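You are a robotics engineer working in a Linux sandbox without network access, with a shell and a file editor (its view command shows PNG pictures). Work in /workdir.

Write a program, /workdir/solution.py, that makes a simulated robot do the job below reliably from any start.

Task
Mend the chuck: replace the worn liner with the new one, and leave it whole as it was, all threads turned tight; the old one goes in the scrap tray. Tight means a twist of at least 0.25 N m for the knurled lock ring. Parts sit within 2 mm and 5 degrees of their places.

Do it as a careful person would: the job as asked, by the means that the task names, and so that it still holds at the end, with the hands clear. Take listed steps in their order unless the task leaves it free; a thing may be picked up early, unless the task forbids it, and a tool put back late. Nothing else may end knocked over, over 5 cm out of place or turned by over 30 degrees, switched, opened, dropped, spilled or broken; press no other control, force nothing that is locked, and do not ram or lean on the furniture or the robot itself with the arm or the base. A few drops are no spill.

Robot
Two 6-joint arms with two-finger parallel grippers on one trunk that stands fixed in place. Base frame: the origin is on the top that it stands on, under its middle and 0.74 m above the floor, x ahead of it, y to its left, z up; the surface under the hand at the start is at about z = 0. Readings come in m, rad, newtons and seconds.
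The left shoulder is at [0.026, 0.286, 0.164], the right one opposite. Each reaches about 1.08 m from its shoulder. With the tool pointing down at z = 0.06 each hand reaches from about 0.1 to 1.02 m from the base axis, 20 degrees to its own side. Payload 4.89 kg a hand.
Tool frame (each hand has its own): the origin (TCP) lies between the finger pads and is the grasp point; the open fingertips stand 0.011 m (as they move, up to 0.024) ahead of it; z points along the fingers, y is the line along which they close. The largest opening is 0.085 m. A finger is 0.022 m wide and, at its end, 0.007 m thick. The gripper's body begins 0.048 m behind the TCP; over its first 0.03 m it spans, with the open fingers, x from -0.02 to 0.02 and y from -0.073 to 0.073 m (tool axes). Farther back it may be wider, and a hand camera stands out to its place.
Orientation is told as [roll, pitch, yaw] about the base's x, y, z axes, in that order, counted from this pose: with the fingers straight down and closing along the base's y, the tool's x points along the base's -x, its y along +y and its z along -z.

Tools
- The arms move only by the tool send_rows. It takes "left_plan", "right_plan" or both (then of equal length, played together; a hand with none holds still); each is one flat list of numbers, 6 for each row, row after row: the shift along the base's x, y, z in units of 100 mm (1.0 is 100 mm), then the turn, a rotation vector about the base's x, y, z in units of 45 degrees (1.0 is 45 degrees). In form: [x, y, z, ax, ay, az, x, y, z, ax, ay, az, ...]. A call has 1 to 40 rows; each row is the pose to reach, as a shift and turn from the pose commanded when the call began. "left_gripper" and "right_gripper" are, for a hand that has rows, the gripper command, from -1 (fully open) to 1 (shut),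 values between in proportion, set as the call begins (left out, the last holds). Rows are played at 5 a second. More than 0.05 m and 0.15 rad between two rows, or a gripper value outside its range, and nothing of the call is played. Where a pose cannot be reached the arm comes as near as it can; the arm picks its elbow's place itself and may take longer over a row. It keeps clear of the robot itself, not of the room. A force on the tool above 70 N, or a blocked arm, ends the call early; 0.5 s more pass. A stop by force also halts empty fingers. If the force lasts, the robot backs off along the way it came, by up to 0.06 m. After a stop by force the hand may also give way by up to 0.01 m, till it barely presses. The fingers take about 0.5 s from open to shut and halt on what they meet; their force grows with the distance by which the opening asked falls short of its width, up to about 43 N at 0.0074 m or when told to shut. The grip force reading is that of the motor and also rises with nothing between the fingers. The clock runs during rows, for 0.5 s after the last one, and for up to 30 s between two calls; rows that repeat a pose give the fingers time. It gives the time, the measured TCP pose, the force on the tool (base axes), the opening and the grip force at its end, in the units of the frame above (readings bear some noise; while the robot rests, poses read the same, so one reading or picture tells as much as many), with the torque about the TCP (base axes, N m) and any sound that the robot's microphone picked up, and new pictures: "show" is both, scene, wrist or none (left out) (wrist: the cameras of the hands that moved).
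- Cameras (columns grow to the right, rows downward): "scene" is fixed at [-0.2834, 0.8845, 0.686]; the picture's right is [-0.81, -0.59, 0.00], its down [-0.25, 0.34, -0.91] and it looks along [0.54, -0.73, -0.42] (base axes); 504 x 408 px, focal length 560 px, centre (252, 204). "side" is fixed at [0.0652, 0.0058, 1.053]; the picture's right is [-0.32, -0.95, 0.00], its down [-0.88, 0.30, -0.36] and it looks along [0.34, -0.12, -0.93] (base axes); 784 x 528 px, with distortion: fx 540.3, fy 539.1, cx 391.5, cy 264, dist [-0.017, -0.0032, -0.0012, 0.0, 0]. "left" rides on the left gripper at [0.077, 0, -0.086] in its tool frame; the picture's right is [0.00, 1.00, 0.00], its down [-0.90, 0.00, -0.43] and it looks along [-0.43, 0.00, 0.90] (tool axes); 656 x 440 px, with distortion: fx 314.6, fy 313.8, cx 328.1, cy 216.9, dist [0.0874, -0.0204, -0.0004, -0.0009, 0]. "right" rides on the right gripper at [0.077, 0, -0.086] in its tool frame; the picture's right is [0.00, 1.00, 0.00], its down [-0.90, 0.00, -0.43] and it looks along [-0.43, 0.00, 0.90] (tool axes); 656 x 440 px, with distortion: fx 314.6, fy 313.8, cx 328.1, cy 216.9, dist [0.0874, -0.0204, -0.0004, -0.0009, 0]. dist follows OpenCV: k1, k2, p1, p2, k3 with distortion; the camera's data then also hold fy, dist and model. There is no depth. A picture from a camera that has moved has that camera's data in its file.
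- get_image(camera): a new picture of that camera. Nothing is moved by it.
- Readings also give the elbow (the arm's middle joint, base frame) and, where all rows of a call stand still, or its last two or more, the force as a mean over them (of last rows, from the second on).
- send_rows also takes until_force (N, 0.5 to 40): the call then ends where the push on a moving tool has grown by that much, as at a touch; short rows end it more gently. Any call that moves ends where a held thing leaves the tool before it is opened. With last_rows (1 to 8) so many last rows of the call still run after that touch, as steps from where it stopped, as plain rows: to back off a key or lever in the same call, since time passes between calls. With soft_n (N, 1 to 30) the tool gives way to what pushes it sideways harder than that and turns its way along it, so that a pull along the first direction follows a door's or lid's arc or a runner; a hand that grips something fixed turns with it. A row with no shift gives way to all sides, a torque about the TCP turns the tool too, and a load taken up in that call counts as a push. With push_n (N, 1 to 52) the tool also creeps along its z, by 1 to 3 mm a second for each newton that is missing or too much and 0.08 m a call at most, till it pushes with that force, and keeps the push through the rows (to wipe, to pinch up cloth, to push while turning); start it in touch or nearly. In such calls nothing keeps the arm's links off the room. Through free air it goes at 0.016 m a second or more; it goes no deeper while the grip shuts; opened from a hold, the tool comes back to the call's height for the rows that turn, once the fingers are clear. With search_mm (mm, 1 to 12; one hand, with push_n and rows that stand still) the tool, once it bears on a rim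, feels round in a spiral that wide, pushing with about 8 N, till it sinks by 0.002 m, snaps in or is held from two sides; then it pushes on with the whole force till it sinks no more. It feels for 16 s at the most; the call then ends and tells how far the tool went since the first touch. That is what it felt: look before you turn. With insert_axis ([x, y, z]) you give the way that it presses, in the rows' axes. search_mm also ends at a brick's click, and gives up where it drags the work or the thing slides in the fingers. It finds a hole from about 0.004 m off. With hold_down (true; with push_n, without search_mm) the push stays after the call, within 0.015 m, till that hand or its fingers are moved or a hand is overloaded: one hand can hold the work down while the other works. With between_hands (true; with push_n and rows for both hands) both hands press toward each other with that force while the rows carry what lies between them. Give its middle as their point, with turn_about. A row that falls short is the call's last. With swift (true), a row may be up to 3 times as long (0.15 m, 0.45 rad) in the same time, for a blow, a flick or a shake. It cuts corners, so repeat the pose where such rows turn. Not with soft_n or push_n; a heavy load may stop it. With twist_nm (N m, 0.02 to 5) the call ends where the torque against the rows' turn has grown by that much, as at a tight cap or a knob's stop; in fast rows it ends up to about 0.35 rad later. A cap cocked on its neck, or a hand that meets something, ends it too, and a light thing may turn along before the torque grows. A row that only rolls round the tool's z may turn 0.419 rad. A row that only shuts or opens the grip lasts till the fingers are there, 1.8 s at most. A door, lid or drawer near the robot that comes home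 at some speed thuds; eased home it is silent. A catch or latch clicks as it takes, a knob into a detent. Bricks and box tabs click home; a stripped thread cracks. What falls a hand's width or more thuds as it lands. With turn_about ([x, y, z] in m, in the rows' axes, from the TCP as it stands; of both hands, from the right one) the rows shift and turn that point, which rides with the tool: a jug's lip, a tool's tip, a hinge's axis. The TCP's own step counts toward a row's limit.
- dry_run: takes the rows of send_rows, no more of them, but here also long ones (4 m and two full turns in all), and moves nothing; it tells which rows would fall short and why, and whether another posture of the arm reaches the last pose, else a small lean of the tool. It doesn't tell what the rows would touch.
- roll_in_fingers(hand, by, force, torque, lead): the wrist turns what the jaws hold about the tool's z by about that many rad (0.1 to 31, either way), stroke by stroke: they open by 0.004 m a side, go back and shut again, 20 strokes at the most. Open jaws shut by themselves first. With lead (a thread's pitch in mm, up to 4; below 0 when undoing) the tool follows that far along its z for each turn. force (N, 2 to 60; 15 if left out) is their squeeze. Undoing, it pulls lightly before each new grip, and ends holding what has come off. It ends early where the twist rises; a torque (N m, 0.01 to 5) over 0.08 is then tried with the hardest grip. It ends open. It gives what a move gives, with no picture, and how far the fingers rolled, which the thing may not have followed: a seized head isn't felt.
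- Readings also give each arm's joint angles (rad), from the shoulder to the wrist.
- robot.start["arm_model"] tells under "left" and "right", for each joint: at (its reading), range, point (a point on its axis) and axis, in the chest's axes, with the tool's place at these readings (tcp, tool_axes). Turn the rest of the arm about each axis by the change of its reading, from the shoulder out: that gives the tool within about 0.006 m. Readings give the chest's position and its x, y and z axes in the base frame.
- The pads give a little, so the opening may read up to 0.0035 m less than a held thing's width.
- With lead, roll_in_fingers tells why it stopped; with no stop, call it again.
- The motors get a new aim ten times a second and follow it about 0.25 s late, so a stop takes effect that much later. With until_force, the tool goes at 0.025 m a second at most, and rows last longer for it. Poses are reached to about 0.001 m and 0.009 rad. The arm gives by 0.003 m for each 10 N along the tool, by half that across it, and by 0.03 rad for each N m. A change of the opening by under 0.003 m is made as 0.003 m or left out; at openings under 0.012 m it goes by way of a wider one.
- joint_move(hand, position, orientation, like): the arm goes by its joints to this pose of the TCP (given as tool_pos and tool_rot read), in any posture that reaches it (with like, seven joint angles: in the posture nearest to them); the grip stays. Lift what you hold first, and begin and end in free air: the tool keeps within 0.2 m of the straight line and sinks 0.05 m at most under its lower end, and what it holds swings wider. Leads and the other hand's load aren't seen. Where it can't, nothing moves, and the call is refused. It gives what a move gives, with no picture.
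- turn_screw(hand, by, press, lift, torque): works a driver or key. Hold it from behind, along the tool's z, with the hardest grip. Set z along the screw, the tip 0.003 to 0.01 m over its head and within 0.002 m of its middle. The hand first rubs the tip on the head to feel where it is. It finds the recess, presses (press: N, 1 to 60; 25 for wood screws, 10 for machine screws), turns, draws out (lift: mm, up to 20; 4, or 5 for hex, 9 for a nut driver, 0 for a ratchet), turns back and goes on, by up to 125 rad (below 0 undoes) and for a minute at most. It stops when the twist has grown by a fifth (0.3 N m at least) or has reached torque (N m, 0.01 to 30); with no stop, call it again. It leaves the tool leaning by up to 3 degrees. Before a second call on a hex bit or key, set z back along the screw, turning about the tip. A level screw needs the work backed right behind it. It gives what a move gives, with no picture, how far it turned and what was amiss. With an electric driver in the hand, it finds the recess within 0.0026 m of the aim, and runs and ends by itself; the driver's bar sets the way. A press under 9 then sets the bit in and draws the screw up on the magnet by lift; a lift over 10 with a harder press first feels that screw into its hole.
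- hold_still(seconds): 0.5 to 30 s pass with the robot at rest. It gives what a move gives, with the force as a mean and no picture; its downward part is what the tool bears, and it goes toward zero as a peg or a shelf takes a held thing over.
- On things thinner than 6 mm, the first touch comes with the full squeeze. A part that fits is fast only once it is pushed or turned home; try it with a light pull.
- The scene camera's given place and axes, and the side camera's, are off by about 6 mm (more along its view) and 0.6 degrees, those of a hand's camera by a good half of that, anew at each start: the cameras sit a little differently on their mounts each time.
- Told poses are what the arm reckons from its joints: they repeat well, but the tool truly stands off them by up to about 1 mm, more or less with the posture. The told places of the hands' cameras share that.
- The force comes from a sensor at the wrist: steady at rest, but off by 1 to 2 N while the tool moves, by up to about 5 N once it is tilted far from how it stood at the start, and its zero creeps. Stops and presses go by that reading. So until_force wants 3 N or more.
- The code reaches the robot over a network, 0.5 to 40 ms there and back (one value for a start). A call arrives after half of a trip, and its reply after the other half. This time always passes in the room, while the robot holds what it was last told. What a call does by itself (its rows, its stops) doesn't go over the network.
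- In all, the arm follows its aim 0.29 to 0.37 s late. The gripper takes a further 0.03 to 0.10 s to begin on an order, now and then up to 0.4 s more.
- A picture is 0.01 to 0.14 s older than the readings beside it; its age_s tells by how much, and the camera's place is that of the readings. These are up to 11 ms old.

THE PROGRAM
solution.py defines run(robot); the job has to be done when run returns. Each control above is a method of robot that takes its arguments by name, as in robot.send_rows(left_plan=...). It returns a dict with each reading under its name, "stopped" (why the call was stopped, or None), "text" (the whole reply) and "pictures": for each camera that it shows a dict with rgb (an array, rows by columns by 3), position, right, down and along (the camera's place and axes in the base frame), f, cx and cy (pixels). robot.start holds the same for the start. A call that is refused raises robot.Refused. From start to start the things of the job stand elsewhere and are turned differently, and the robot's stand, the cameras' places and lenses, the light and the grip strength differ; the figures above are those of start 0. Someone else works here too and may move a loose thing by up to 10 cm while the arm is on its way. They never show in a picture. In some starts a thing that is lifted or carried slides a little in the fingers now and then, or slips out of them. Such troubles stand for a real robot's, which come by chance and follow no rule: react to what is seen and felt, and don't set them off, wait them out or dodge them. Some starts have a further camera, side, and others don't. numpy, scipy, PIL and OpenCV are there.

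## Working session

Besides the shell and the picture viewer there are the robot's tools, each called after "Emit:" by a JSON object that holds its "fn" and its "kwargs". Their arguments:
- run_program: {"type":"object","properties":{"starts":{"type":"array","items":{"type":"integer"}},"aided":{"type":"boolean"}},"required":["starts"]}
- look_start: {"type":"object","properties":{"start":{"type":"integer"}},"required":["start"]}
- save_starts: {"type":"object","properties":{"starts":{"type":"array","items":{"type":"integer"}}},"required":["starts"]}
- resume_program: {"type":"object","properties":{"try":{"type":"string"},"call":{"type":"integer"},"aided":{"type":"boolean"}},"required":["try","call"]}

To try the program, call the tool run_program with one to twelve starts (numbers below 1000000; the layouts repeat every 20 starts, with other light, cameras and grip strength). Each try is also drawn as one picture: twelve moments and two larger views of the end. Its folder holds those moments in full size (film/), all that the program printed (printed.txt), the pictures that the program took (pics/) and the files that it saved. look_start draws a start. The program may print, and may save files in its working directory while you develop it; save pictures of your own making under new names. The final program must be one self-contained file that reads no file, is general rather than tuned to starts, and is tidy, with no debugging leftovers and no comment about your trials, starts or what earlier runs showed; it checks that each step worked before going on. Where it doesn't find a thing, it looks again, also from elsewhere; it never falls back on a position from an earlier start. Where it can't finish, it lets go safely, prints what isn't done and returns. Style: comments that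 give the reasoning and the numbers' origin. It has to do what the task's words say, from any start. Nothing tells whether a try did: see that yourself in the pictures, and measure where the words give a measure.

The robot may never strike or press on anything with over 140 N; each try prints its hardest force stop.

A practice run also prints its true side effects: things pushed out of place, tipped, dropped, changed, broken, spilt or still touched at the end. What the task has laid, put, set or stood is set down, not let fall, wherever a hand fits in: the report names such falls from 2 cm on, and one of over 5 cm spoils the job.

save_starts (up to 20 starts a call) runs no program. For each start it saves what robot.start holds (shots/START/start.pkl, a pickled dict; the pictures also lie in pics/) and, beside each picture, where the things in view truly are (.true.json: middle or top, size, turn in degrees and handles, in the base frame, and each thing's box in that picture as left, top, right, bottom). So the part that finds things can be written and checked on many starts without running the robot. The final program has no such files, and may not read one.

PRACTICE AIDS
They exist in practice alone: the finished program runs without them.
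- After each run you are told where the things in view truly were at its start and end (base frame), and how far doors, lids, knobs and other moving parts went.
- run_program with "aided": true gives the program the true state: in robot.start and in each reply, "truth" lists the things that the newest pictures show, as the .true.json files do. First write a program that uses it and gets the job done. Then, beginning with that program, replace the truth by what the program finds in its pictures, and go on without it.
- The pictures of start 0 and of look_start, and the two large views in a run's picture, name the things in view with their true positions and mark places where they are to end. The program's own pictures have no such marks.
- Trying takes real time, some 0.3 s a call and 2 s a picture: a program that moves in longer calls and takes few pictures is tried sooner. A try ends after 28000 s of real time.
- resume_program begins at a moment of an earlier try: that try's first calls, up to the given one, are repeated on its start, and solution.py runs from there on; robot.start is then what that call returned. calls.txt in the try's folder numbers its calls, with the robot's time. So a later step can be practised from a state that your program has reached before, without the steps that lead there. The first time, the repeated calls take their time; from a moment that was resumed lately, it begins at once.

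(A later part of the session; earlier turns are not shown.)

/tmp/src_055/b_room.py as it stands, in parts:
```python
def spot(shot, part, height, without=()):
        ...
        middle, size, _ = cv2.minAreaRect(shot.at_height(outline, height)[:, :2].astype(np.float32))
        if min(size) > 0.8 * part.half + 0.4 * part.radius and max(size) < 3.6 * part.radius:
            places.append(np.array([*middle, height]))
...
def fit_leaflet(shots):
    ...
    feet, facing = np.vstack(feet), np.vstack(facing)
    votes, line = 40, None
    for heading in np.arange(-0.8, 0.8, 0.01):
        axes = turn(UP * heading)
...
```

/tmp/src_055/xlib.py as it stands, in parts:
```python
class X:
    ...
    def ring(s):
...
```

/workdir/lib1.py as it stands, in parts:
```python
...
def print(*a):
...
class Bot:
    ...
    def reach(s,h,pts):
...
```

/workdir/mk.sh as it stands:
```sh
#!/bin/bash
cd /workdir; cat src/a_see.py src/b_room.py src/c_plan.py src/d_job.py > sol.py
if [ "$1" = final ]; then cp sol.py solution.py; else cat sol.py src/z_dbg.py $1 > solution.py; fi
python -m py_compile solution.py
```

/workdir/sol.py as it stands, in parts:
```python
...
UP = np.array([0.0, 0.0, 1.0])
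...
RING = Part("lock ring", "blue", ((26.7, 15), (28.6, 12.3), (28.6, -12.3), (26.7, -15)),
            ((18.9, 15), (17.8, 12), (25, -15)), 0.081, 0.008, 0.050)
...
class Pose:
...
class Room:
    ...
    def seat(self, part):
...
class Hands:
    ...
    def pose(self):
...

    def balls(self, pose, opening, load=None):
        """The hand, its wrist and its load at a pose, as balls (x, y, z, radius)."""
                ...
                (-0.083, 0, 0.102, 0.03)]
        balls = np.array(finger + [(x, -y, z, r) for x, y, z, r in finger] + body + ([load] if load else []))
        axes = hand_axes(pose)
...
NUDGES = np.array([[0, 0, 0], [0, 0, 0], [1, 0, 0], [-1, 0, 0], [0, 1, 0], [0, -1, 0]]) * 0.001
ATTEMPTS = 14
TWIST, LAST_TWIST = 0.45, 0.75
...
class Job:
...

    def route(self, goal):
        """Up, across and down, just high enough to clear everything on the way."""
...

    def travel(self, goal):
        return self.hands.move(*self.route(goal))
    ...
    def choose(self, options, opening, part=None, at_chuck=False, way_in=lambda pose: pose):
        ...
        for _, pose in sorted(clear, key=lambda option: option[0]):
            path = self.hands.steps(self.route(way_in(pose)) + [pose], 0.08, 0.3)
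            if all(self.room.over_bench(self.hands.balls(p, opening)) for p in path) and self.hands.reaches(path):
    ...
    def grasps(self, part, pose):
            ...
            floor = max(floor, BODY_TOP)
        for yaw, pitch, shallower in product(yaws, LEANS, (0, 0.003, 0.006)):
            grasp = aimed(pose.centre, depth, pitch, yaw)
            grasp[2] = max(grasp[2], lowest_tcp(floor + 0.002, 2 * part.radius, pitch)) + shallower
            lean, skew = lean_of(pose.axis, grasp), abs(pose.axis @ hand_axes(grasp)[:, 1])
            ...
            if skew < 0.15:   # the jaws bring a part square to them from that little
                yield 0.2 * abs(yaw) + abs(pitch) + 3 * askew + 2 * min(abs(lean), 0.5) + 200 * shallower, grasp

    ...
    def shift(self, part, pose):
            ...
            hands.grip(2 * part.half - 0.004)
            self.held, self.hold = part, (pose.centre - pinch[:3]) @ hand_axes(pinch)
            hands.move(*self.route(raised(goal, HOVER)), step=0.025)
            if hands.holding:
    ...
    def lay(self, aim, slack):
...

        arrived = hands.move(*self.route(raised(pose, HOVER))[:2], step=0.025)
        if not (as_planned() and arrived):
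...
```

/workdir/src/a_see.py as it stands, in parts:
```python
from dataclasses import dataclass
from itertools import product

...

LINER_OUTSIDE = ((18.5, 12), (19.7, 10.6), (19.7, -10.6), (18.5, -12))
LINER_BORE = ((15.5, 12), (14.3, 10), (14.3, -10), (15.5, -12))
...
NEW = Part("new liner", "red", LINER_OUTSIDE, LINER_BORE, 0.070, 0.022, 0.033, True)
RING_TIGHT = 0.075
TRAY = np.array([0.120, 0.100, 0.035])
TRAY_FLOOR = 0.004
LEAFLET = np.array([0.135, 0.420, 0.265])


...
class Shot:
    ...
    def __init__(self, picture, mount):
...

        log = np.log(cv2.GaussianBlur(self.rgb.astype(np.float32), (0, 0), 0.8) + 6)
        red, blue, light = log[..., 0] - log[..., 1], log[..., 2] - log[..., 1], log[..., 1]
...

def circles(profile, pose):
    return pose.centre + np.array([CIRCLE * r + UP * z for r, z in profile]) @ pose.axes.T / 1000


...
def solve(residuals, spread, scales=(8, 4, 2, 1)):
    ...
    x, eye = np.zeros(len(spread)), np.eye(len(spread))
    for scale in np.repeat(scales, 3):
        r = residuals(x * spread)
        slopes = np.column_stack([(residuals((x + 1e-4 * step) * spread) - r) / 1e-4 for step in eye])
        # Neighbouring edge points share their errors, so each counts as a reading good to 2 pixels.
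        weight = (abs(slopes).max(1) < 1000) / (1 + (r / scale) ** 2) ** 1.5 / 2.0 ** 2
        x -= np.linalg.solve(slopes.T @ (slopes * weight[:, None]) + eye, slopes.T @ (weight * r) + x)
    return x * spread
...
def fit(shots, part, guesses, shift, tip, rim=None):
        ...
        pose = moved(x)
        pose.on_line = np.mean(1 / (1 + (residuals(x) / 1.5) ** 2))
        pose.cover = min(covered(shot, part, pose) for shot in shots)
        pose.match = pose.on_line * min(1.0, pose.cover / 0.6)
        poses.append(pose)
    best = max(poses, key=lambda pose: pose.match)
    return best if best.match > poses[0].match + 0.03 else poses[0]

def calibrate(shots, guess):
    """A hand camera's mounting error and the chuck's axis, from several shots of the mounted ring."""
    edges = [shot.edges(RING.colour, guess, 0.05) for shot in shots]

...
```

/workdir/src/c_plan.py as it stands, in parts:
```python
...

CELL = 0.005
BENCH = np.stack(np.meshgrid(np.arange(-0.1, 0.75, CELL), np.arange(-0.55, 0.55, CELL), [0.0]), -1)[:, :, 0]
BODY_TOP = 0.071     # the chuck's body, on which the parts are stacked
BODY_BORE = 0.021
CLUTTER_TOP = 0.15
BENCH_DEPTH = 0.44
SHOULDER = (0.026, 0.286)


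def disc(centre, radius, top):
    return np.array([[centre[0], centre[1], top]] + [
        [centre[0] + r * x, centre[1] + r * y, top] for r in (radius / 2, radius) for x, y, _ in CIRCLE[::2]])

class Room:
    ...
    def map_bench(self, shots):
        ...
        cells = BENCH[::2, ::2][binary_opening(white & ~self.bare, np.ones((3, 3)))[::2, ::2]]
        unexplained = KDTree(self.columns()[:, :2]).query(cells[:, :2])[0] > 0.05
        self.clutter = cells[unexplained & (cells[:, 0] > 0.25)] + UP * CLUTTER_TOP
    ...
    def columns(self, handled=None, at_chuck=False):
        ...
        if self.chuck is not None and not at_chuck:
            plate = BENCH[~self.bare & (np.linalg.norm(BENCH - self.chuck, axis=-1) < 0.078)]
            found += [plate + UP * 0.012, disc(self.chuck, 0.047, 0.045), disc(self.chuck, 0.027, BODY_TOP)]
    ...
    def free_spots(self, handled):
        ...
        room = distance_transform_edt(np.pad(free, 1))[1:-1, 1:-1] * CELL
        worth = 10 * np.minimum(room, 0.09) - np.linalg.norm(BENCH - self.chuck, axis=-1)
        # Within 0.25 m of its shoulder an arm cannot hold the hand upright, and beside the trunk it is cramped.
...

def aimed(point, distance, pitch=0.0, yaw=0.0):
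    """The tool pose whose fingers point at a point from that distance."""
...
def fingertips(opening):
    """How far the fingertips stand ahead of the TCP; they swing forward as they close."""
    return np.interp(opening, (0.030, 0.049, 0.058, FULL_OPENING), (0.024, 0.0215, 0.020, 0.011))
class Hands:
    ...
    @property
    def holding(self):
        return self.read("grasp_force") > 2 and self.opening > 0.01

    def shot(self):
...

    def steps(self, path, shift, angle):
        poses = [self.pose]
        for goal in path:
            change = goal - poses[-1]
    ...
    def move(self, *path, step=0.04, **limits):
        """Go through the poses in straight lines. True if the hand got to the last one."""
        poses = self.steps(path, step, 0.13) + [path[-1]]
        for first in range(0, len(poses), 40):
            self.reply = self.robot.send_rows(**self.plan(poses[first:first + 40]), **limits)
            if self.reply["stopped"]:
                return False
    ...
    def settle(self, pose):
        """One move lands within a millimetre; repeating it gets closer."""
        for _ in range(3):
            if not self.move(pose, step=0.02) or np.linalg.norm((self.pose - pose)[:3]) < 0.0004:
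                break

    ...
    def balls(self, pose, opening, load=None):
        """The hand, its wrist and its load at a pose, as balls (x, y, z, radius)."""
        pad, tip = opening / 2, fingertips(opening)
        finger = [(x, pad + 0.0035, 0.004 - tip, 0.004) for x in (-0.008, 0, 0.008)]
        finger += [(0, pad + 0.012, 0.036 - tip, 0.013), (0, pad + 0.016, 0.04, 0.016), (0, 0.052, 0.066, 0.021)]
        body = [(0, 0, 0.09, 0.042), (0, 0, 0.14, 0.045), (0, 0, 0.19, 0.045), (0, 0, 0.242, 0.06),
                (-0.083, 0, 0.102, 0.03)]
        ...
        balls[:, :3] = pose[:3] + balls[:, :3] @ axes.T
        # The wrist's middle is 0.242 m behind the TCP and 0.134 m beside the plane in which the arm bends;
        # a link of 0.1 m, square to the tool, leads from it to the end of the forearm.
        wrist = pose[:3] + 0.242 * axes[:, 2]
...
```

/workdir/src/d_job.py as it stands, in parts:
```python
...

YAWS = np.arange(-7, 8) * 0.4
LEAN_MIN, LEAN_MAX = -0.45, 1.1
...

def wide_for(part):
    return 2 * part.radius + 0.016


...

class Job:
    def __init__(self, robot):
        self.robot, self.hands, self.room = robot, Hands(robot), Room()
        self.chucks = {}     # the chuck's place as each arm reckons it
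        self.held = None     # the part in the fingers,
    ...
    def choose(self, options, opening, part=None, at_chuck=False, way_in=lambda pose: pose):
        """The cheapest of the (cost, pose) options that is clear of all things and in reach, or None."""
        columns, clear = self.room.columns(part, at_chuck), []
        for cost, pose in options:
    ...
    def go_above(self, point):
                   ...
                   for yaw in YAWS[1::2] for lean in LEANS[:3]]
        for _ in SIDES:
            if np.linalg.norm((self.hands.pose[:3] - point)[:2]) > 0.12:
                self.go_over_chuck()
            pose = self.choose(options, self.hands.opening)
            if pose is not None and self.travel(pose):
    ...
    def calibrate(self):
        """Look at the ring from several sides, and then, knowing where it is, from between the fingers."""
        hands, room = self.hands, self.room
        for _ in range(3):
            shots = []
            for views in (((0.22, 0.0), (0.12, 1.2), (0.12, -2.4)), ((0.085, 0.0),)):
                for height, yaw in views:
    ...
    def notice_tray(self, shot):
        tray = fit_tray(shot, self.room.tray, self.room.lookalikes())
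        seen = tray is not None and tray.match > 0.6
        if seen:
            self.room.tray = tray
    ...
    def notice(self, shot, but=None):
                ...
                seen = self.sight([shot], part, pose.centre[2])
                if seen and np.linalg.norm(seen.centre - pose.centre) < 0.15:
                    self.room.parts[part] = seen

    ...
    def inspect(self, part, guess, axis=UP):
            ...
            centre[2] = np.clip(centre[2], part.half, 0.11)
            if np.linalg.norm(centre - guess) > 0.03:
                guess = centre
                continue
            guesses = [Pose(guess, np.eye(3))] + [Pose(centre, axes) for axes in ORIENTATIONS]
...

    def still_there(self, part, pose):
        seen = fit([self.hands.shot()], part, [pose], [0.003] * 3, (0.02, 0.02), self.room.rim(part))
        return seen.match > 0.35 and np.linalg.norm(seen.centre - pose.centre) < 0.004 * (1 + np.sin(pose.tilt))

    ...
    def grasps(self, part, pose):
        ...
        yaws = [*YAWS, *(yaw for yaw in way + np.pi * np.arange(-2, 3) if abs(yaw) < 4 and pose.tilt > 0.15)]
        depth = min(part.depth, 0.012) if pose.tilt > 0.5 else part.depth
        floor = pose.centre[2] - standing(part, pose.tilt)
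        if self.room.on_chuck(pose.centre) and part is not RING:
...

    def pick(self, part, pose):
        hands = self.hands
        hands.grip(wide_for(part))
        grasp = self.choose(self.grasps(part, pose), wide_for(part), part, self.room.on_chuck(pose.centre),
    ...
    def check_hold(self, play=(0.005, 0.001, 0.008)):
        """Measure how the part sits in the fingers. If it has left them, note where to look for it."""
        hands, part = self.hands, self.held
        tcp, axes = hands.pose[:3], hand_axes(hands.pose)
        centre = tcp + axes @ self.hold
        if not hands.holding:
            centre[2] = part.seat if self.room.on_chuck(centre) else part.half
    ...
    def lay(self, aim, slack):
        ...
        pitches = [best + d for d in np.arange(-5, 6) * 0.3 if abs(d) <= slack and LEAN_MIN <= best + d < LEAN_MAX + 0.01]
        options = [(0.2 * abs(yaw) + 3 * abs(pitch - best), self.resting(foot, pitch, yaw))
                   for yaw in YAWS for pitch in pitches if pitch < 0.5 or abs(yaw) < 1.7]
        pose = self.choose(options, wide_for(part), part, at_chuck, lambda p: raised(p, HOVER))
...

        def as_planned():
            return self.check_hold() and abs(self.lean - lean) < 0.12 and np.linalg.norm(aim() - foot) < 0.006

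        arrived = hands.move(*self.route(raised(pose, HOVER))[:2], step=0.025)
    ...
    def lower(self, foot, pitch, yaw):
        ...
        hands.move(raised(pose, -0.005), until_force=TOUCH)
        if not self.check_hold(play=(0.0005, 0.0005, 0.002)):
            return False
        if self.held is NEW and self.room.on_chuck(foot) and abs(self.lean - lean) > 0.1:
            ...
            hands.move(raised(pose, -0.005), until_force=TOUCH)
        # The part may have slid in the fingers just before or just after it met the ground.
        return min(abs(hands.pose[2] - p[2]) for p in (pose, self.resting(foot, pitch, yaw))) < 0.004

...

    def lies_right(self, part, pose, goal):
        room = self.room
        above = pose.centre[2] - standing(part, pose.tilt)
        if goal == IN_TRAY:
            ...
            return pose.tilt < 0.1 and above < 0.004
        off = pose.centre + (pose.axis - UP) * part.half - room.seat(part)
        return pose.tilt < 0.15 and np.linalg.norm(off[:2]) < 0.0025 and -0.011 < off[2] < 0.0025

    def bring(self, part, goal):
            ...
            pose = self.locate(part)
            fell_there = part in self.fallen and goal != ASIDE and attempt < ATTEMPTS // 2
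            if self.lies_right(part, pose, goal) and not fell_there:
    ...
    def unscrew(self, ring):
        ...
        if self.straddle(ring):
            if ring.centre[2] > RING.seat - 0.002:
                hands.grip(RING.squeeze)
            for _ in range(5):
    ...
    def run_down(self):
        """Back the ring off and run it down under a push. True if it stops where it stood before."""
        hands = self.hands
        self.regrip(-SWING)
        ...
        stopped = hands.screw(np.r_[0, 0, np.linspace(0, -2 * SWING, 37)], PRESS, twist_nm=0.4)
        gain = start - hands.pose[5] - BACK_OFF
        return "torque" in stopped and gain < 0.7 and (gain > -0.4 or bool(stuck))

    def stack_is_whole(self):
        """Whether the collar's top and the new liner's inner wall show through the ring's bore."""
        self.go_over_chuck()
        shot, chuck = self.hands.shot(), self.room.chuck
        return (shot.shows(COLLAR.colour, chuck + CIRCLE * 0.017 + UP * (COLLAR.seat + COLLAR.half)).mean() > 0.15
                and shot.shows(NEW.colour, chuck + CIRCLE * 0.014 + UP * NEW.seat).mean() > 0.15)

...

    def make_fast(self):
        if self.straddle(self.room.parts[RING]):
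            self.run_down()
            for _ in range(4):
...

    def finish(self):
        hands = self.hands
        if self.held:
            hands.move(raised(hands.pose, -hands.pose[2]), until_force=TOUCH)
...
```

Emit:
{"fn": "resume_program", "kwargs": {"try": "069_start24", "call": 662, "aided": true}}

```text
start 24: the program ran to its end; ended at 837 s after 15 calls; force stops 0; side effects: ck ring on the floor; picture: runs/070_start24/film.png
truly, at the start (base frame, m): new liner middle [0.207, 0.248, 0.012], turned -124.0 degrees; brass collar middle [0.36, 0.1, 0.079], turned -90.0 degrees; knurled lock ring middle [0.36, 0.1, 0.075], turned -90.0 degrees; worn liner middle [0.36, 0.1, 0.07], turned -90.0 degrees; scrap tray top [0.314, -0.072, 0.004], turned -101.0 degrees; leaflet middle [0.616, 0.148, 0.133], turned -108.0 degrees; lotion bottle middle [0.67, -0.37, 0.072], turned -110.0 degrees; scrap tray middle [0.314, -0.072, 0.018], turned -101.0 degrees; lotion bottle middle [0.71, -0.445, 0.072], turned -96.0 degrees
truly, at the end (base frame, m): new liner middle [0.207, 0.248, 0.012], turned -124.0 degrees; brass collar middle [0.361, 0.255, 0.008], turned -123.0 degrees; knurled lock ring middle [-3.337, 2.085, -0.725], turned 26.0 degrees; worn liner middle [0.006, 0.074, 0.02], turned -148.0 degrees; scrap tray top [0.314, -0.072, 0.004], turned -101.0 degrees; scrap tray middle [0.314, -0.072, 0.018], turned -101.0 degrees; lotion bottle middle [0.64, -0.5, 0.072], turned -82.0 degrees; leaflet middle [0.616, 0.148, 0.133], turned -108.0 degrees; lotion bottle middle [0.67, -0.37, 0.072], turned -110.0 degrees
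[0.0059 0.0746 0.1301 0.003  0.     0.005 ] [ 1.333 -0.267  0.     2.377  2.107  1.573  1.339] [0.027 0.527 0.574]
[0, 0, 0.03] every row is in reach
[0.02, 0, 0] every row is in reach
[0, 0.02, 0] every row is in reach
[-0.02, 0, 0] left hand would fall short: row 1 (row 1: the arm would meet the robot's body; short by 0.02 m and 0.0 rad; no clear posture reaches the last pose from here; it does with the tool turned by [-0.262, 0.0, 0.0] rad about the base axes)
[0, -0.02, 0] left hand would fall short: row 1 (row 1: the arm would meet the robot's body; short by 0.02 m and 0.0 rad; no clear posture reaches the last pose from here; it does with the tool turned by [-0.524, 0.0, 0.0] rad about the base axes)
[0.02, 0.02, 0.02] every row is in reach
[0, 0, 0, 0, 0.2, 0] every row is in reach
[0, 0, 0, 0, 0, 0.2] every row is in reach
[0, 0, 0, 0, 0, -0.2] left hand would fall short: row 1 (row 1: the arm would meet the robot's body; short by 0.0 m and 0.192 rad; no clear posture reaches the last pose from here; it does with the tool turned by [-0.262, 0.052, 0.0] rad about the base axes)
[0, 0, 0.03] [ 0.0003 -0.0001  0.0305 -0.003  -0.002   0.    ] t: 832.5 left_tool_pos: [0.0062, 0.0745, 0.1606] left_tool_rot: [0.0, -0.002, 0.005] left_contact_force: [-0.1, -0.2, 0.1] left_torque: [0.02, -0.03, 0.0] left_gripper_width: 0.036 left_grasp_force: 0
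[0.01, 0, 0.01] [ 0.0105 -0.0001  0.041  -0.003  -0.002   0.    ] t: 833.6 left_tool_pos: [0.0164, 0.0745, 0.1711] left_tool_rot: [0.0, -0.002, 0.005] left_contact_force: [-0.1, -0.2, 0.3] left_torque: [0.01, -0.05, -0.02] left_gripper_width: 0.036 left_grasp_force:
[0, 0.01, 0.01] [ 0.0104  0.0096  0.0503 -0.003  -0.002   0.    ] t: 834.7 left_tool_pos: [0.0163, 0.0842, 0.1804] left_tool_rot: [0.0, -0.002, 0.005] left_contact_force: [0.0, -0.3, 0.3] left_torque: [0.03, -0.02, -0.02] left_gripper_width: 0.036 left_grasp_force: 
[0, 0, 0.03] [ 0.0104  0.0096  0.0806 -0.003  -0.002   0.    ] t: 835.8 left_tool_pos: [0.0163, 0.0842, 0.2107] left_tool_rot: [0.0, -0.002, 0.005] left_contact_force: [-0.3, 0.2, -0.1] left_torque: [-0.05, -0.06, 0.0] left_gripper_width: 0.036 left_grasp_force: 
[ 0.1999  0.1501  0.2    -0.002   0.002   0.005 ] t: 837.5
left_tool_pos: [0.1999, 0.1501, 0.2]
left_tool_rot: [-0.002, 0.002, 0.005]
left_contact_force: [0.1, 0.1, 0.1]
left_torque: [-0.04, -0.01, 0.0]
left_gripper_width: 0.036
left_grasp_force: 0.0
```

```bash
cd /workdir; awk '$2>=842 && $2<=848' runs/069_start24/calls.txt; cat > src/x4.py <<'E'

def run(robot):
    j=Job(_Proxy(robot)); h=j.hands; h.side='left'
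    print(h.pose,h.read('joint angles'),h.read('elbow'))
    for d in ([0,0,.03],[0,0,-.005],[.02,0,0],[0,.02,0],[-.02,0,0],[0,-.02,0],[.02,.02,.02],[0,0,0,0,.1,0],[0,0,0,0,0,.1],[0,0,0,0,0,-.1]):
        p=h.pose+np.r_[d,np.zeros(6-len(d))]
        print(d,robot.dry_run(**h.plan([p]))['text'][:150].replace('\n',' '))
    p0=h.pose
    try:
        h.reply=robot.joint_move(hand='left',position=[0.2,0.15,0.2],orientation=[0,0,0]); print(h.pose,h.reply['stopped'])
    except Exception as e: print('refused',e)
    for d in ([0,0,.03],[.01,0,.01],[0,.01,0.01],[0,0,.03]):
        h.move(h.pose+np.r_[d,0,0,0]); print(d,h.pose-p0,h.reply['stopped'])
E
./mk.sh src/x4.py
```

```text
677 842.5 s send_rows
678 842.5 s get_image
679 844.1 s send_rows
680 845.0 s send_rows
681 845.0 s get_image
682 846.2 s send_rows
683 846.3 s get_image
684 847.5 s send_rows
685 847.5 s get_image
```

Emit:
{"fn": "resume_program", "kwargs": {"try": "069_start24", "call": 680, "aided": true}}

```text
start 24: the program ran to its end; ended at 849 s after 15 calls; force stops 0; side effects: ck ring on the floor; ck worn is still touched; picture: runs/071_start24/film.png
truly, at the start (base frame, m): new liner middle [0.207, 0.248, 0.012], turned -124.0 degrees; brass collar middle [0.36, 0.1, 0.079], turned -90.0 degrees; knurled lock ring middle [0.36, 0.1, 0.075], turned -90.0 degrees; worn liner middle [0.36, 0.1, 0.07], turned -90.0 degrees; scrap tray top [0.314, -0.072, 0.004], turned -101.0 degrees; leaflet middle [0.616, 0.148, 0.133], turned -108.0 degrees; lotion bottle middle [0.67, -0.37, 0.072], turned -110.0 degrees; scrap tray middle [0.314, -0.072, 0.018], turned -101.0 degrees; lotion bottle middle [0.71, -0.445, 0.072], turned -96.0 degrees
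truly, at the end (base frame, m): new liner middle [0.207, 0.248, 0.012], turned -124.0 degrees; brass collar middle [0.361, 0.255, 0.008], turned -123.0 degrees; worn liner middle [0.006, 0.084, 0.067], turned -149.0 degrees; scrap tray top [0.314, -0.072, 0.004], turned -101.0 degrees; scrap tray middle [0.314, -0.072, 0.018], turned -101.0 degrees; lotion bottle middle [0.64, -0.5, 0.072], turned -82.0 degrees; lotion bottle middle [0.67, -0.37, 0.072], turned -110.0 degrees
[ 0.0023  0.08    0.0355 -0.002  -0.452  -1.028 ] [1.48  0.073 0.    2.77  3.255 1.761 0.412] [0.0559 0.3881 0.5881]
[0, 0, 0.03] left hand would fall short: row 1 (row 1: the arm would meet the robot's body; short by 0.03 m and 0.0 rad; another posture of the arm reaches the las
[0, 0, -0.005] every row is in reach
[0.02, 0, 0] left hand would fall short: row 1 (row 1: the arm would meet the robot's body; short by 0.018 m and 0.0 rad; no clear posture reaches the last pose fr
[0, 0.02, 0] left hand would fall short: row 1 (row 1: the arm would meet the robot's body; short by 0.015 m and 0.0 rad; no clear posture reaches the last pose fr
[-0.02, 0, 0] every row is in reach
[0, -0.02, 0] left hand would fall short: row 1 (row 1: the arm would meet the robot's body; short by 0.02 m and 0.0 rad; no clear posture reaches the last pose fro
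[0.02, 0.02, 0.02] left hand would fall short: row 1 (row 1: the arm would meet the robot's body; short by 0.028 m and 0.0 rad; no clear posture reaches the last pose fr
[0, 0, 0, 0, 0.1, 0] every row is in reach
[0, 0, 0, 0, 0, 0.1] left hand would fall short: row 1 (row 1: the arm would meet the robot's body; short by 0.0 m and 0.07 rad; no clear posture reaches the last pose fro
[0, 0, 0, 0, 0, -0.1] every row is in reach
refused it found no way there; nothing moved
[0, 0, 0.03] [ 0.     -0.0001  0.0001  0.      0.      0.    ] None
[0.01, 0, 0.01] [ 0.0008 -0.0003  0.001   0.      0.      0.    ] None
[0, 0.01, 0.01] [0.001  0.0099 0.0111 0.     0.     0.    ] None
[0, 0, 0.03] [0.0013 0.0098 0.0415 0.     0.     0.    ] None
```

```bash
cd /workdir; python - <<'E'
p='src/d_job.py'; s=open(p).read()
old=s[s.index('    def route(self, goal):'):s.index('    def travel(self, goal):')]
new='''    def load(self, pose):
        """The held part as balls in the hand's axes, as deep as it hangs at that tool pose."""
        return [(*(self.hold + 0.02 * way), standing(self.held, self.lean + pose[4]))
                for way in (CIRCLE[::12] if self.held else ())]

    def route(self, goal):
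        """Up, across and down, just high enough to clear everything on the way."""
        start, end = self.hands.pose, goal.copy()
        start[2] = end[2] = max(start[2], end[2])
        columns = self.room.columns(self.held)
        count = 2 + int(np.linalg.norm((end - start)[:2]) / 0.01 + abs(end - start)[3:].max() / 0.3)
        balls = [self.hands.balls(pose, self.hands.opening, self.load(pose)) for pose in np.linspace(start, end, count)]
        lift = max(0, *(max(lift_needed(b, columns, 0.015), 0.05 - (b[:, 2] - b[:, 3]).min()) for b in balls))
        return [raised(start, lift), raised(start, lift), raised(end, lift), goal]

'''
s=s.replace(old,new)
s=s.replace("self.route(raised(pose, HOVER))[:2]","self.route(raised(pose, HOVER))[:-1]")
s=s.replace("self.route(way_in(pose)) + [pose], 0.08, 0.3)","self.route(way_in(pose)) + [pose, raised(pose, 0.08)], 0.08, 0.3)")
s=s.replace('''        for yaw, pitch, shallower in product(yaws, LEANS, (0, 0.003, 0.006)):
            grasp = aimed(pose.centre, depth, pitch, yaw)
''','''        for yaw, pitch, (shallower, aside) in product(yaws, LEANS, MAKESHIFTS):
            grasp = aimed(pose.centre, depth, pitch, yaw)
            grasp[:3] += aside * hand_axes(grasp)[:, 0]
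''')
s=s.replace('''                yield 0.2 * abs(yaw) + abs(pitch) + 3 * askew + 2 * min(abs(lean), 0.5) + 200 * shallower, grasp''',
'''                yield (0.2 * abs(yaw) + abs(pitch) + 3 * askew + 2 * min(abs(lean), 0.5)
                       + 200 * shallower + 400 * abs(aside)), grasp''')
s=s.replace('''ATTEMPTS = 14''','''MAKESHIFTS = ((0, 0), (0.003, 0), (0.006, 0), (0.003, 0.006), (0.003, -0.006))
ATTEMPTS = 14''')
s=s.replace('''            self.held, self.hold = part, (pose.centre - pinch[:3]) @ hand_axes(pinch)
''','''            self.held, self.hold, self.lean = part, (pose.centre - pinch[:3]) @ hand_axes(pinch), np.pi / 2
''')
open(p,'w').write(s)
p='src/c_plan.py'; s=open(p).read()
s=s.replace("def balls(self, pose, opening, load=None):","def balls(self, pose, opening, load=()):")
s=s.replace("body + ([load] if load else []))","body + list(load))")
open(p,'w').write(s)
E
cat > /tmp/tt.py <<'E'
import sys,time,pickle,numpy as np
sys.path.insert(0,'/workdir')
from sol import *
st=pickle.load(open('/workdir/shots/0/start.pkl','rb'))
class R: 
    start=st
    def dry_run(self,**k): return {'text':''}
j=Job(R()); r=j.room; r.chuck=np.array([.36,.1,0]); r.bare[:]=True; r.bare[np.linalg.norm(BENCH-r.chuck,axis=-1)<.06]=False
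back, along = (a.ravel() for a in np.meshgrid(np.arange(0, 0.2, 0.01), np.arange(-.1,.35, 0.01)))
r.leaflet=np.column_stack([.48+back,along,np.minimum(back/.135,1)*.265]); r.tray=Pose(np.array([.3,-.1,0]),np.eye(3))
r.parts={COLLAR:Pose(r.seat(COLLAR),np.eye(3)),NEW:Pose(r.seat(NEW),np.eye(3))}
t=time.time(); p=Pose(r.chuck+[-.044,.01,.022],np.eye(3)); print(j.choose(j.grasps(WORN,p),wide_for(WORN),WORN,False,lambda q:backed(q,APPROACH)),time.time()-t)
for part,z in ((RING,.0864),(COLLAR,.082),(NEW,.071)):
    j.held,j.hold,j.lean=part,np.array([0,0,-part.depth]),0
    j.hands.reply=dict(st); j.hands.reply['left_tool_pos']=[.22,.05,.05]; j.hands.reply['left_gripper_width']=2*part.radius
    g=raised(j.resting(r.seat(part)-UP*part.half,0,0),HOVER); t=time.time()
    print(part.name,'clear',j.route(g)[2][2]-part.depth-part.half-z,time.time()-t); r.parts.pop({RING:COLLAR,COLLAR:NEW}.get(part),None)
E
./mk.sh; OMP_NUM_THREADS=1 python /tmp/tt.py
```

```text
[0.3089437  0.11646367 0.04180984 0.         0.45       2.4       ] 0.762861967086792
lock ring clear 0.014984890299104228 0.019530057907104492
collar clear 0.019000000000000003 0.018851280212402344
new liner clear 0.018763157894736843 0.018306255340576172
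```

```bash
cd /workdir; cp -r src src_bak; python - <<'E'
def edit(path, pairs):
    s=open(path).read()
    for a,b in pairs:
        assert s.count(a)==1,(path,a,s.count(a))
        s=s.replace(a,b)
    open(path,'w').write(s)

edit('src/a_see.py',[
('from dataclasses import dataclass\n','''"""Mend the chuck: take off lock ring and collar, scrap the worn liner, fit the new one, screw the ring tight.

The leaflet beside the chuck gives the order: liner, collar, lock ring, all from above and none of them keyed.

Everything is found with the hand cameras, the only ones that come close enough for the millimetre of play that
the parts have. Each part has a colour of its own and a known shape, so its pose comes from fitting that shape's
outline to the colour's edges. Each camera's mounting error is first measured on the mounted lock ring.

One loop moves every part: look where it lies; stop if it belongs there; else take it and set it down there.
That loop checks each step, and it also recovers a part that was moved, slid in the fingers, fell or turned over.

Units are m, rad and N unless said otherwise. "The data sheet" is the description of the robot.
"""
from dataclasses import dataclass
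'''),
('''LINER_OUTSIDE = (''','''# Shapes, sizes and seats are the things' own, measured on pictures of them. Each depth brings as much of the pads
# onto the part as it can with the fingertips still above the chuck. Each squeeze lies 5 to 7 mm under the part's
# width: that is most of the jaws' force on metal, while the rubber gives way at some 6 N and springs back.
LINER_OUTSIDE = ('''),
('''RING_TIGHT = 0.075
TRAY = np.array([0.120, 0.100, 0.035])
TRAY_FLOOR = 0.004
LEAFLET = np.array([0.135, 0.420, 0.265])
''','''PITCH = 2.0          # mm a turn: the lock ring's thread
RING_TIGHT = 0.075   # height of the ring's middle when screwed down, three turns under its seat
BODY_TOP = 0.071     # height of the chuck's body, on which the parts are stacked,
BODY_BORE = 0.021    # and the radius of its bore
TRAY = np.array([0.120, 0.100, 0.035])      # length, width and height
TRAY_FLOOR = 0.004
LEAFLET = np.array([0.135, 0.420, 0.265])   # how far its stand slopes back, its width and its height
'''),
('''        log = np.log(cv2.GaussianBlur''','''        # Colours are the logarithms of red and of blue over green, which shading hardly changes. They are counted
        # from the green mat's, which takes out the camera's cast and exposure. Each threshold lies between
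        # the colours of the two materials that it has to tell apart.
        log = np.log(cv2.GaussianBlur'''),
('''def circles(profile, pose):
''','''def circles(profile, pose):
    """One ring of points for each (radius, height) of a profile."""
'''),
('''    for scale in np.repeat(scales, 3):
        r = residuals(x * spread)
        slopes = np.column_stack([(residuals((x + 1e-4 * step) * spread) - r) / 1e-4 for step in eye])
        # Neighbouring edge points share their errors, so each counts as a reading good to 2 pixels.
''','''    for scale in np.repeat(scales, 3):
        r = residuals(x * spread)
        slopes = np.column_stack([(residuals((x + 1e-4 * step) * spread) - r) / 1e-4 for step in eye])
        # Neighbouring edge points share their errors, so each counts as a reading good to 2 pixels.
        # A huge slope is a point that jumps from one line of the model to another; it is left out.
'''),
('''        pose.on_line = np.mean(1 / (1 + (residuals(x) / 1.5) ** 2))
        pose.cover = min(covered(shot, part, pose) for shot in shots)
        pose.match = pose.on_line * min(1.0, pose.cover / 0.6)
        poses.append(pose)
    best = max(poses, key=lambda pose: pose.match)
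''','''        # The match is about the share of edge points within 1.5 pixels of the model. Fingers and shadows
        # may hide two fifths of the colour; beyond that the model lies on something else.
        on_line = np.mean(1 / (1 + (residuals(x) / 1.5) ** 2))
        pose.match = on_line * min(1.0, min(covered(shot, part, pose) for shot in shots) / 0.6)
        poses.append(pose)
    best = max(poses, key=lambda pose: pose.match)
    # The first guess is the likeliest, so another has to be clearly better.
'''),
('''    """A hand camera's mounting error and the chuck's axis, from several shots of the mounted ring."""
''','''    """From several shots of the mounted ring: the camera's mounting error, the ring's middle, and how well they fit.

    The mount's spread, 3 mm and 0.3 degrees, is the data sheet's.
    """
'''),
('''        if min(size) > 0.8 * part.half''','''        # Wide bounds, as the part may lie on its side, be partly hidden, or stand higher than is assumed.
        if min(size) > 0.8 * part.half'''),
])

edit('src/b_room.py',[
('''    votes, line = 40, None
''','''    votes, line = 40, None   # fewer points than that in a row may be the edge of a label or a bottle
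'''),
])

edit('src/c_plan.py',[
('''CELL = 0.005
BENCH =''','''CELL = 0.005           # a map of the bench, as far as the hands work on it
BENCH ='''),
('''BODY_TOP = 0.071     # the chuck's body, on which the parts are stacked
BODY_BORE = 0.021
CLUTTER_TOP = 0.15
BENCH_DEPTH = 0.44
SHOULDER = (0.026, 0.286)
''','''BENCH_DEPTH = 0.44     # the chuck is bolted down 0.46 m in front of the rail at the bench's far edge
CLUTTER_TOP = 0.15     # a little over a bottle's height
SHOULDER = (0.026, 0.286)   # the left one, from the data sheet
'''),
('''def disc(centre, radius, top):
''','''def disc(centre, radius, top):
    """Columns that stand for an upright cylinder."""
'''),
('''        unexplained = KDTree''','''        # White near a known thing is its print or its glare, and white close to the robot is its own arm.
        unexplained = KDTree'''),
('''            plate = BENCH[''','''            # Its plate is whatever hides the mat round it. The wider disc covers the knob, wherever that points.
            plate = BENCH['''),
('''        worth = 10 * np.minimum(room, 0.09)''','''        # The open jaws need 0.05 m all round, and from 0.09 m on the whole hand may turn and lean freely.
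        worth = 10 * np.minimum(room, 0.09)'''),
('''def aimed(point, distance''','''def aimed(point, distance'''),
('''    """How far the fingertips stand ahead of the TCP; they swing forward as they close."""''',
 '''    """How far the fingertips stand ahead of the TCP: they swing from the data sheet's 0.011 m to its 0.024 m."""'''),
('''    def holding(self):
''','''    def holding(self):
        """Empty jaws get to the opening asked and exert no force, since they are never told to shut."""
'''),
('''    def steps(self, path, shift, angle):
''','''    def steps(self, path, shift, angle):
        """The path cut into steps of at most that shift and that angle."""
'''),
('''        """Go through the poses in straight lines. True if the hand got to the last one."""
''','''        """Go through the poses in straight lines. True if the hand got to the last one.

        The data sheet allows 0.05 m and 0.15 rad a row and 40 rows a call. The last row is repeated, as the arm lags.
        """
'''),
('''        """The hand, its wrist and its load at a pose, as balls (x, y, z, radius)."""
''','''        """The hand, its wrist and its load at a pose, as balls (x, y, z, radius).

        They enclose the fingers, the gripper's body and the camera as the data sheet gives them.
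        """
'''),
('''        # The wrist's middle is 0.242 m behind the TCP and 0.134 m beside the plane in which the arm bends;
        # a link of 0.1 m, square to the tool, leads from it to the end of the forearm.''',
'''        # By the arm's model the wrist's middle is 0.242 m behind the TCP and 0.134 m beside the plane in which
        # the arm bends; a link of 0.1 m, square to the tool, leads from it to the end of the forearm.'''),
])

s=open('src/d_job.py').read()
old=s[s.index('YAWS = np.arange'):s.index('def wide_for')]
new='''YAWS = np.arange(-7, 8) * 0.4            # nearly the whole range of the last joint
LEANS = (0.0, 0.3, -0.3, 0.45, -0.45)    # the hand's pitch when it takes a part
LEAN_MIN, LEAN_MAX = -0.45, 1.1          # beyond these the camera, or the gripper's body, nears the bench
LOOK_DISTANCE = 0.11   # from here a part spans some 80 pixels, so that a pixel is about 0.6 mm
APPROACH = 0.045       # the fingertips, 0.024 m ahead at the most, are then clear of any part
HOVER = 0.03           # a liner is 0.013 m deep in the bore, and the ring reaches 0.02 m down over the collar
TOUCH = 4              # the data sheet wants 3 N or more for a touch

# Overviews as (the left hand's place, its pitch). The camera looks 25 degrees past the fingers and sees
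# some 0.9 m across from this height, so that these cover all of the bench in reach.
SURVEY = (((0.30, 0.25, 0.40), 0.3), ((0.40, 0.0, 0.40), 0.3), ((0.22, 0.1, 0.38), 0.44))
FARTHER = (((0.30, -0.05, 0.40), 0.0), ((0.50, -0.05, 0.40), 0.3), ((0.50, 0.25, 0.40), 0.3),
           ((0.42, 0.45, 0.40), 0.44))

# How a part may lie: upright, upside down, leaning on something, or on its side.
ORIENTATIONS = [turn(UP * way) @ turn([0, tilt, 0])
                for tilt, ways in ((0, 1), (np.pi, 1), (0.6, 4), (np.pi / 2, 8))
                for way in np.arange(ways) * 2 * np.pi / ways]
# Grasps for tight places as (shallower, off centre); the pads are 0.022 m wide and still hold then.
MAKESHIFTS = ((0, 0), (0.003, 0), (0.006, 0), (0.003, 0.006), (0.003, -0.006))
# Where to aim in turn if a part does not go on: the tool may stand 1 mm off its told pose.
NUDGES = np.array([[0, 0, 0], [0, 0, 0], [1, 0, 0], [-1, 0, 0], [0, 1, 0], [0, -1, 0]]) * 0.001
ATTEMPTS = 14          # a part that lies upside down takes three rounds if nothing goes wrong

TWIST = 0.45           # N m: the 0.25 asked for, with room for the sensor's error and the thread's friction
LAST_TWIST = 0.75      # N m: about what the pads can put on the ring before they slip
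THREAD = 26            # the thread's three turns, and one to spare
SWING = 2.7            # how far the last joint may be wound to either side, with 0.4 rad to spare
BACK_OFF = 3.0         # half a turn frees a ring that has bound
PRESS = 0.005          # the arm gives by 0.003 m for each 10 N, so that aiming this much lower pushes with 17 N
FIRM = 0.049           # 0.0074 m or more under the ring's width gives the hardest grip

ASIDE, IN_TRAY, ON_CHUCK = "aside", "in the scrap tray", "on the chuck"


'''
open('src/d_job.py','w').write(s.replace(old,new))
edit('src/d_job.py',[
('''def wide_for(part):
''','''def wide_for(part):
    """The opening that leaves 8 mm on either side, well over what a part's pose may be off."""
'''),
('''class Job:
    def __init__''','''class Job:
    """Wherever there is a choice of poses, each has a cost: least for an upright hand that is not turned."""

    def __init__'''),
('''        """Up, across and down, just high enough to clear everything on the way."""
''','''        """Up, across and down, with a pause at the top so that the lagging arm does not cut that corner.

        It goes 0.015 m over all that is known, and no higher, as a part that slips out rolls the farther the
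        deeper it falls. And it keeps 0.05 m over the mat, which clears any loose thing that has been moved.
        """
'''),
('''        """The cheapest of the (cost, pose) options that is clear of all things and in reach, or None."""
''','''        """The cheapest of the (cost, pose) options that is clear of all things, or None.

        The arm has to be able to get there by way_in, and to rise from there again.
        """
'''),
('''        for _ in SIDES:
            if np.linalg.norm((self.hands.pose[:3] - point)[:2]) > 0.12:
''','''        for _ in SIDES:
            # Long ways lead over the chuck, in the middle of the bench, and so stay clear of the trunk.
            if np.linalg.norm((self.hands.pose[:3] - point)[:2]) > 0.12:
'''),
('''        """Look at the ring from several sides, and then, knowing where it is, from between the fingers."""
''','''        """Look at the ring from several sides, and then, knowing where it is, from between the fingers.

        The mounting error turns with the hand and the ring does not, which tells the two apart.
        """
'''),
('''        seen = tray is not None and tray.match > 0.6
''','''        seen = tray is not None and tray.match > 0.6   # more than two of its sides
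'''),
('''                if seen and np.linalg.norm(seen.centre - pose.centre) < 0.15:
''','''                if seen and np.linalg.norm(seen.centre - pose.centre) < 0.15:   # they move it by 0.1 m at most
'''),
('''            if np.linalg.norm(centre - guess) > 0.03:
                guess = centre
''','''            if np.linalg.norm(centre - guess) > 0.03:   # too far to the side for a good fit: go there and look again
                guess = centre
'''),
('''    def still_there(self, part, pose):
''','''    def still_there(self, part, pose):
        """Whether the part is within half of the jaws' clearance of that pose; one on its side may rock by more."""
'''),
('''        depth = min(part.depth, 0.012) if pose.tilt > 0.5 else part.depth
''','''        # A part that has to be turned over is taken deeper in the jaws, where it does not swing out.
        depth = min(part.depth, 0.012) if pose.tilt > 0.5 else part.depth
'''),
('''    def pick(self, part, pose):
''','''    def pick(self, part, pose):
        """Take the part, with a look before and after going down, since it may be moved meanwhile."""
'''),
('''        for _ in range(3):
            free = hands.move(raised(start, HOVER), until_force=10)
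''','''        for _ in range(3):
            free = hands.move(raised(start, HOVER), until_force=10)   # many times any part's weight
'''),
('''        """Measure how the part sits in the fingers. If it has left them, note where to look for it."""
''','''        """Measure how the part sits in the fingers. If it has left them, note where to look for it.

        The jaws centre it along their closing line; play says how far it may have gone along each hand axis.
        """
'''),
('''        options = [(0.2 * abs(yaw) + 3 * abs(pitch - best), self.resting(foot, pitch, yaw))
''','''        # A steeply pitched hand that is also turned far round brings the wrist up against the robot's own body.
        options = [(0.2 * abs(yaw) + 3 * abs(pitch - best), self.resting(foot, pitch, yaw))
'''),
('''        def as_planned():
''','''        def as_planned():
            """Whether the part is still held as it was, and its goal is still where it was."""
'''),
('''        if not self.check_hold(play=(0.0005, 0.0005, 0.002)):
''','''        # A touch tips a part but does not shift it across the pads, so the fit is held to that.
        if not self.check_hold(play=(0.0005, 0.0005, 0.002)):
'''),
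('''        # The part may have slid in the fingers just before or just after it met the ground.
''','''        # The part may have slid in the fingers just before or just after it met the ground. One that is caught
        # on a rim stands 0.008 m or more too high.
'''),
('''    def lies_right(self, part, pose, goal):
''','''    def lies_right(self, part, pose, goal):
        """Whether a part at that pose is at its goal. The bounds are a few times what a fit may be off."""
'''),
('''        off = pose.centre + (pose.axis - UP) * part.half - room.seat(part)
''','''        # What is seen best is its top face. That may lie lower than at first, as the ring goes down its thread.
        off = pose.centre + (pose.axis - UP) * part.half - room.seat(part)
'''),
('''            fell_there = part in self.fallen''','''            # A part that has fallen into its place is still taken up and set down properly, if it can be.
            fell_there = part in self.fallen'''),
('''            if ring.centre[2] > RING.seat - 0.002:
''','''            if ring.centre[2] > RING.seat - 0.002:   # it may merely lie on the thread
'''),
('''        """Back the ring off and run it down under a push. True if it stops where it stood before."""
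''','''        """Back the ring off and run it down in one stroke under a push. True if it stops where it stood before.

        A ring that is turned with no push can bind short of its seat, and then feels just as tight.
        One that will not back off at all is as tight as the fingers can make it.
        """
'''),
('''        gain = start - hands.pose[5] - BACK_OFF
''','''        # The data sheet has such a stop come up to 0.35 rad late, and the pads slip by about as much.
        gain = start - hands.pose[5] - BACK_OFF
'''),
('''        """Whether the collar's top and the new liner's inner wall show through the ring's bore."""
''','''        """Whether the collar's top and the new liner's inner wall show through the ring's bore.

        The camera looks in aslant, so it sees only the far part of each.
        """
'''),
('''    def make_fast(self):
''','''    def make_fast(self):
        """Get the ring right onto its seat, pull it up hard, and see that it takes the twist without going on."""
'''),
('''    def finish(self):
''','''    def finish(self):
        """Set down whatever is still held, and take the hand out of the way."""
'''),
])
E
./mk.sh final; awk 'length>120{print FILENAME": "FNR": "length}' solution.py; python -m pyflakes solution.py 2>&1 | head; wc solution.py; OMP_NUM_THREADS=1 python /tmp/tt.py; python - <<'E'
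import pickle
st=pickle.load(open('/workdir/shots/0/start.pkl','rb')); print(st['arm_model']['left']['range'])
E
```

```text
solution.py: 576: 122
solution.py: 1002: 122
solution.py: 1126: 121
python3.13: No module named pyflakes
 1215  6922 58114 solution.py
[0.3089437  0.11646367 0.04180984 0.         0.45       2.4       ] 0.6659722328186035
lock ring clear 0.014984890299104228 0.017306804656982422
collar clear 0.019000000000000003 0.016844749450683594
new liner clear 0.018763157894736843 0.016012907028198242
[[-2.96706, 2.96706], [-1.65806, 1.95477], [0.0, 0.0], [0.03491, 2.86234], [-1.15192, 4.76475], [-2.96706, 2.96706], [-3.05433, 3.05433]]Traceback (most recent call last):
  File "<stdin>", line 8, in <module>
  File "<stdin>", line 4, in edit
AssertionError: ('src/a_see.py', '        if min(size) > 0.8 * part.half', 0)
```

```bash
cd /workdir; grep -n "min(size)" src/a_see.py | cat -A | cut -c1-160; diff -rq src src_bak; wc -l src/[a-d]_*.py; head -5 solution.py; sed -n '576p;1002p;1126p' solution.py
```

```text
  286 src/a_see.py
   78 src/b_room.py
  233 src/c_plan.py
  618 src/d_job.py
 1215 total
from dataclasses import dataclass
from itertools import product

import cv2
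import numpy as np
        rows = [[0, 0, (angle * PITCH / 1000 / (2 * np.pi) - press) / 0.1, 0, 0, angle / (np.pi / 4)] for angle in angles]
        pitches = [best + d for d in np.arange(-5, 6) * 0.3 if abs(d) <= slack and LEAN_MIN <= best + d < LEAN_MAX + 0.01]
            stopped = self.straddle(self.room.parts[RING]) and any("twist" in self.roll(THREAD, TWIST) for _ in range(4))
```

```bash
cd /workdir; sed -n 268,286p src/a_see.py; echo ......; sed -n 1,30p src/b_room.py
```

```text
        pose.cover = min(covered(shot, part, pose) for shot in shots)
        pose.match = pose.on_line * min(1.0, pose.cover / 0.6)
        poses.append(pose)
    best = max(poses, key=lambda pose: pose.match)
    return best if best.match > poses[0].match + 0.03 else poses[0]


def calibrate(shots, guess):
    """A hand camera's mounting error and the chuck's axis, from several shots of the mounted ring."""
    edges = [shot.edges(RING.colour, guess, 0.05) for shot in shots]

    def residuals(x):
        for shot in shots:
            shot.remount(x[:6])
        ring = Pose(guess + [x[6], x[7], 0], np.eye(3))
        return np.concatenate([misfit(s, RING, ring, e) for s, e in zip(shots, edges)])

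    x = solve(residuals, [0.003] * 3 + [0.005] * 3 + [0.01] * 2, (16, 8, 4, 2, 1))
    return x[:6], guess + [x[6], x[7], 0], np.mean(abs(residuals(x)) < 1.5)
......


def spot(shot, part, height, without=()):
    """Places at the given height where a patch has the part's colour and about its size."""
    places = []
    for outline in shot.blobs(part.colour, without):
        middle, size, _ = cv2.minAreaRect(shot.at_height(outline, height)[:, :2].astype(np.float32))
        if min(size) > 0.8 * part.half + 0.4 * part.radius and max(size) < 3.6 * part.radius:
            places.append(np.array([*middle, height]))
    return places


def meeting_point(lines):
    """The point nearest to several lines, each a point and a unit direction."""
    across = [np.eye(3) - np.outer(way, way) for _, way in lines]
    return np.linalg.lstsq(sum(across), sum(a @ point for a, (point, _) in zip(across, lines)), rcond=None)[0]


def tray_corners(tray):
    """The outline of the tray's top and foot; its corners are rounded and its walls draw in downward."""
    quarter = np.array([[-0.012, 0.0], [-0.0035, -0.0035], [0.0, -0.012]]) + TRAY[:2] / 2
    outline = np.vstack([quarter * [x, y] for x in (1, -1) for y in (1, -1)])
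    levels = [np.column_stack([outline * scale, np.full(len(outline), z)]) for scale, z in ((1, TRAY[2]), (0.93, 0))]
    return tray.centre + np.vstack(levels) @ tray.axes.T


def fit_tray(shot, last, without):
    """The scrap tray's pose by its silhouette. Its match is the share of that outline that was seen."""
    guesses = [] if last is None else [last]
    for outline in shot.blobs("yellow", without):
```

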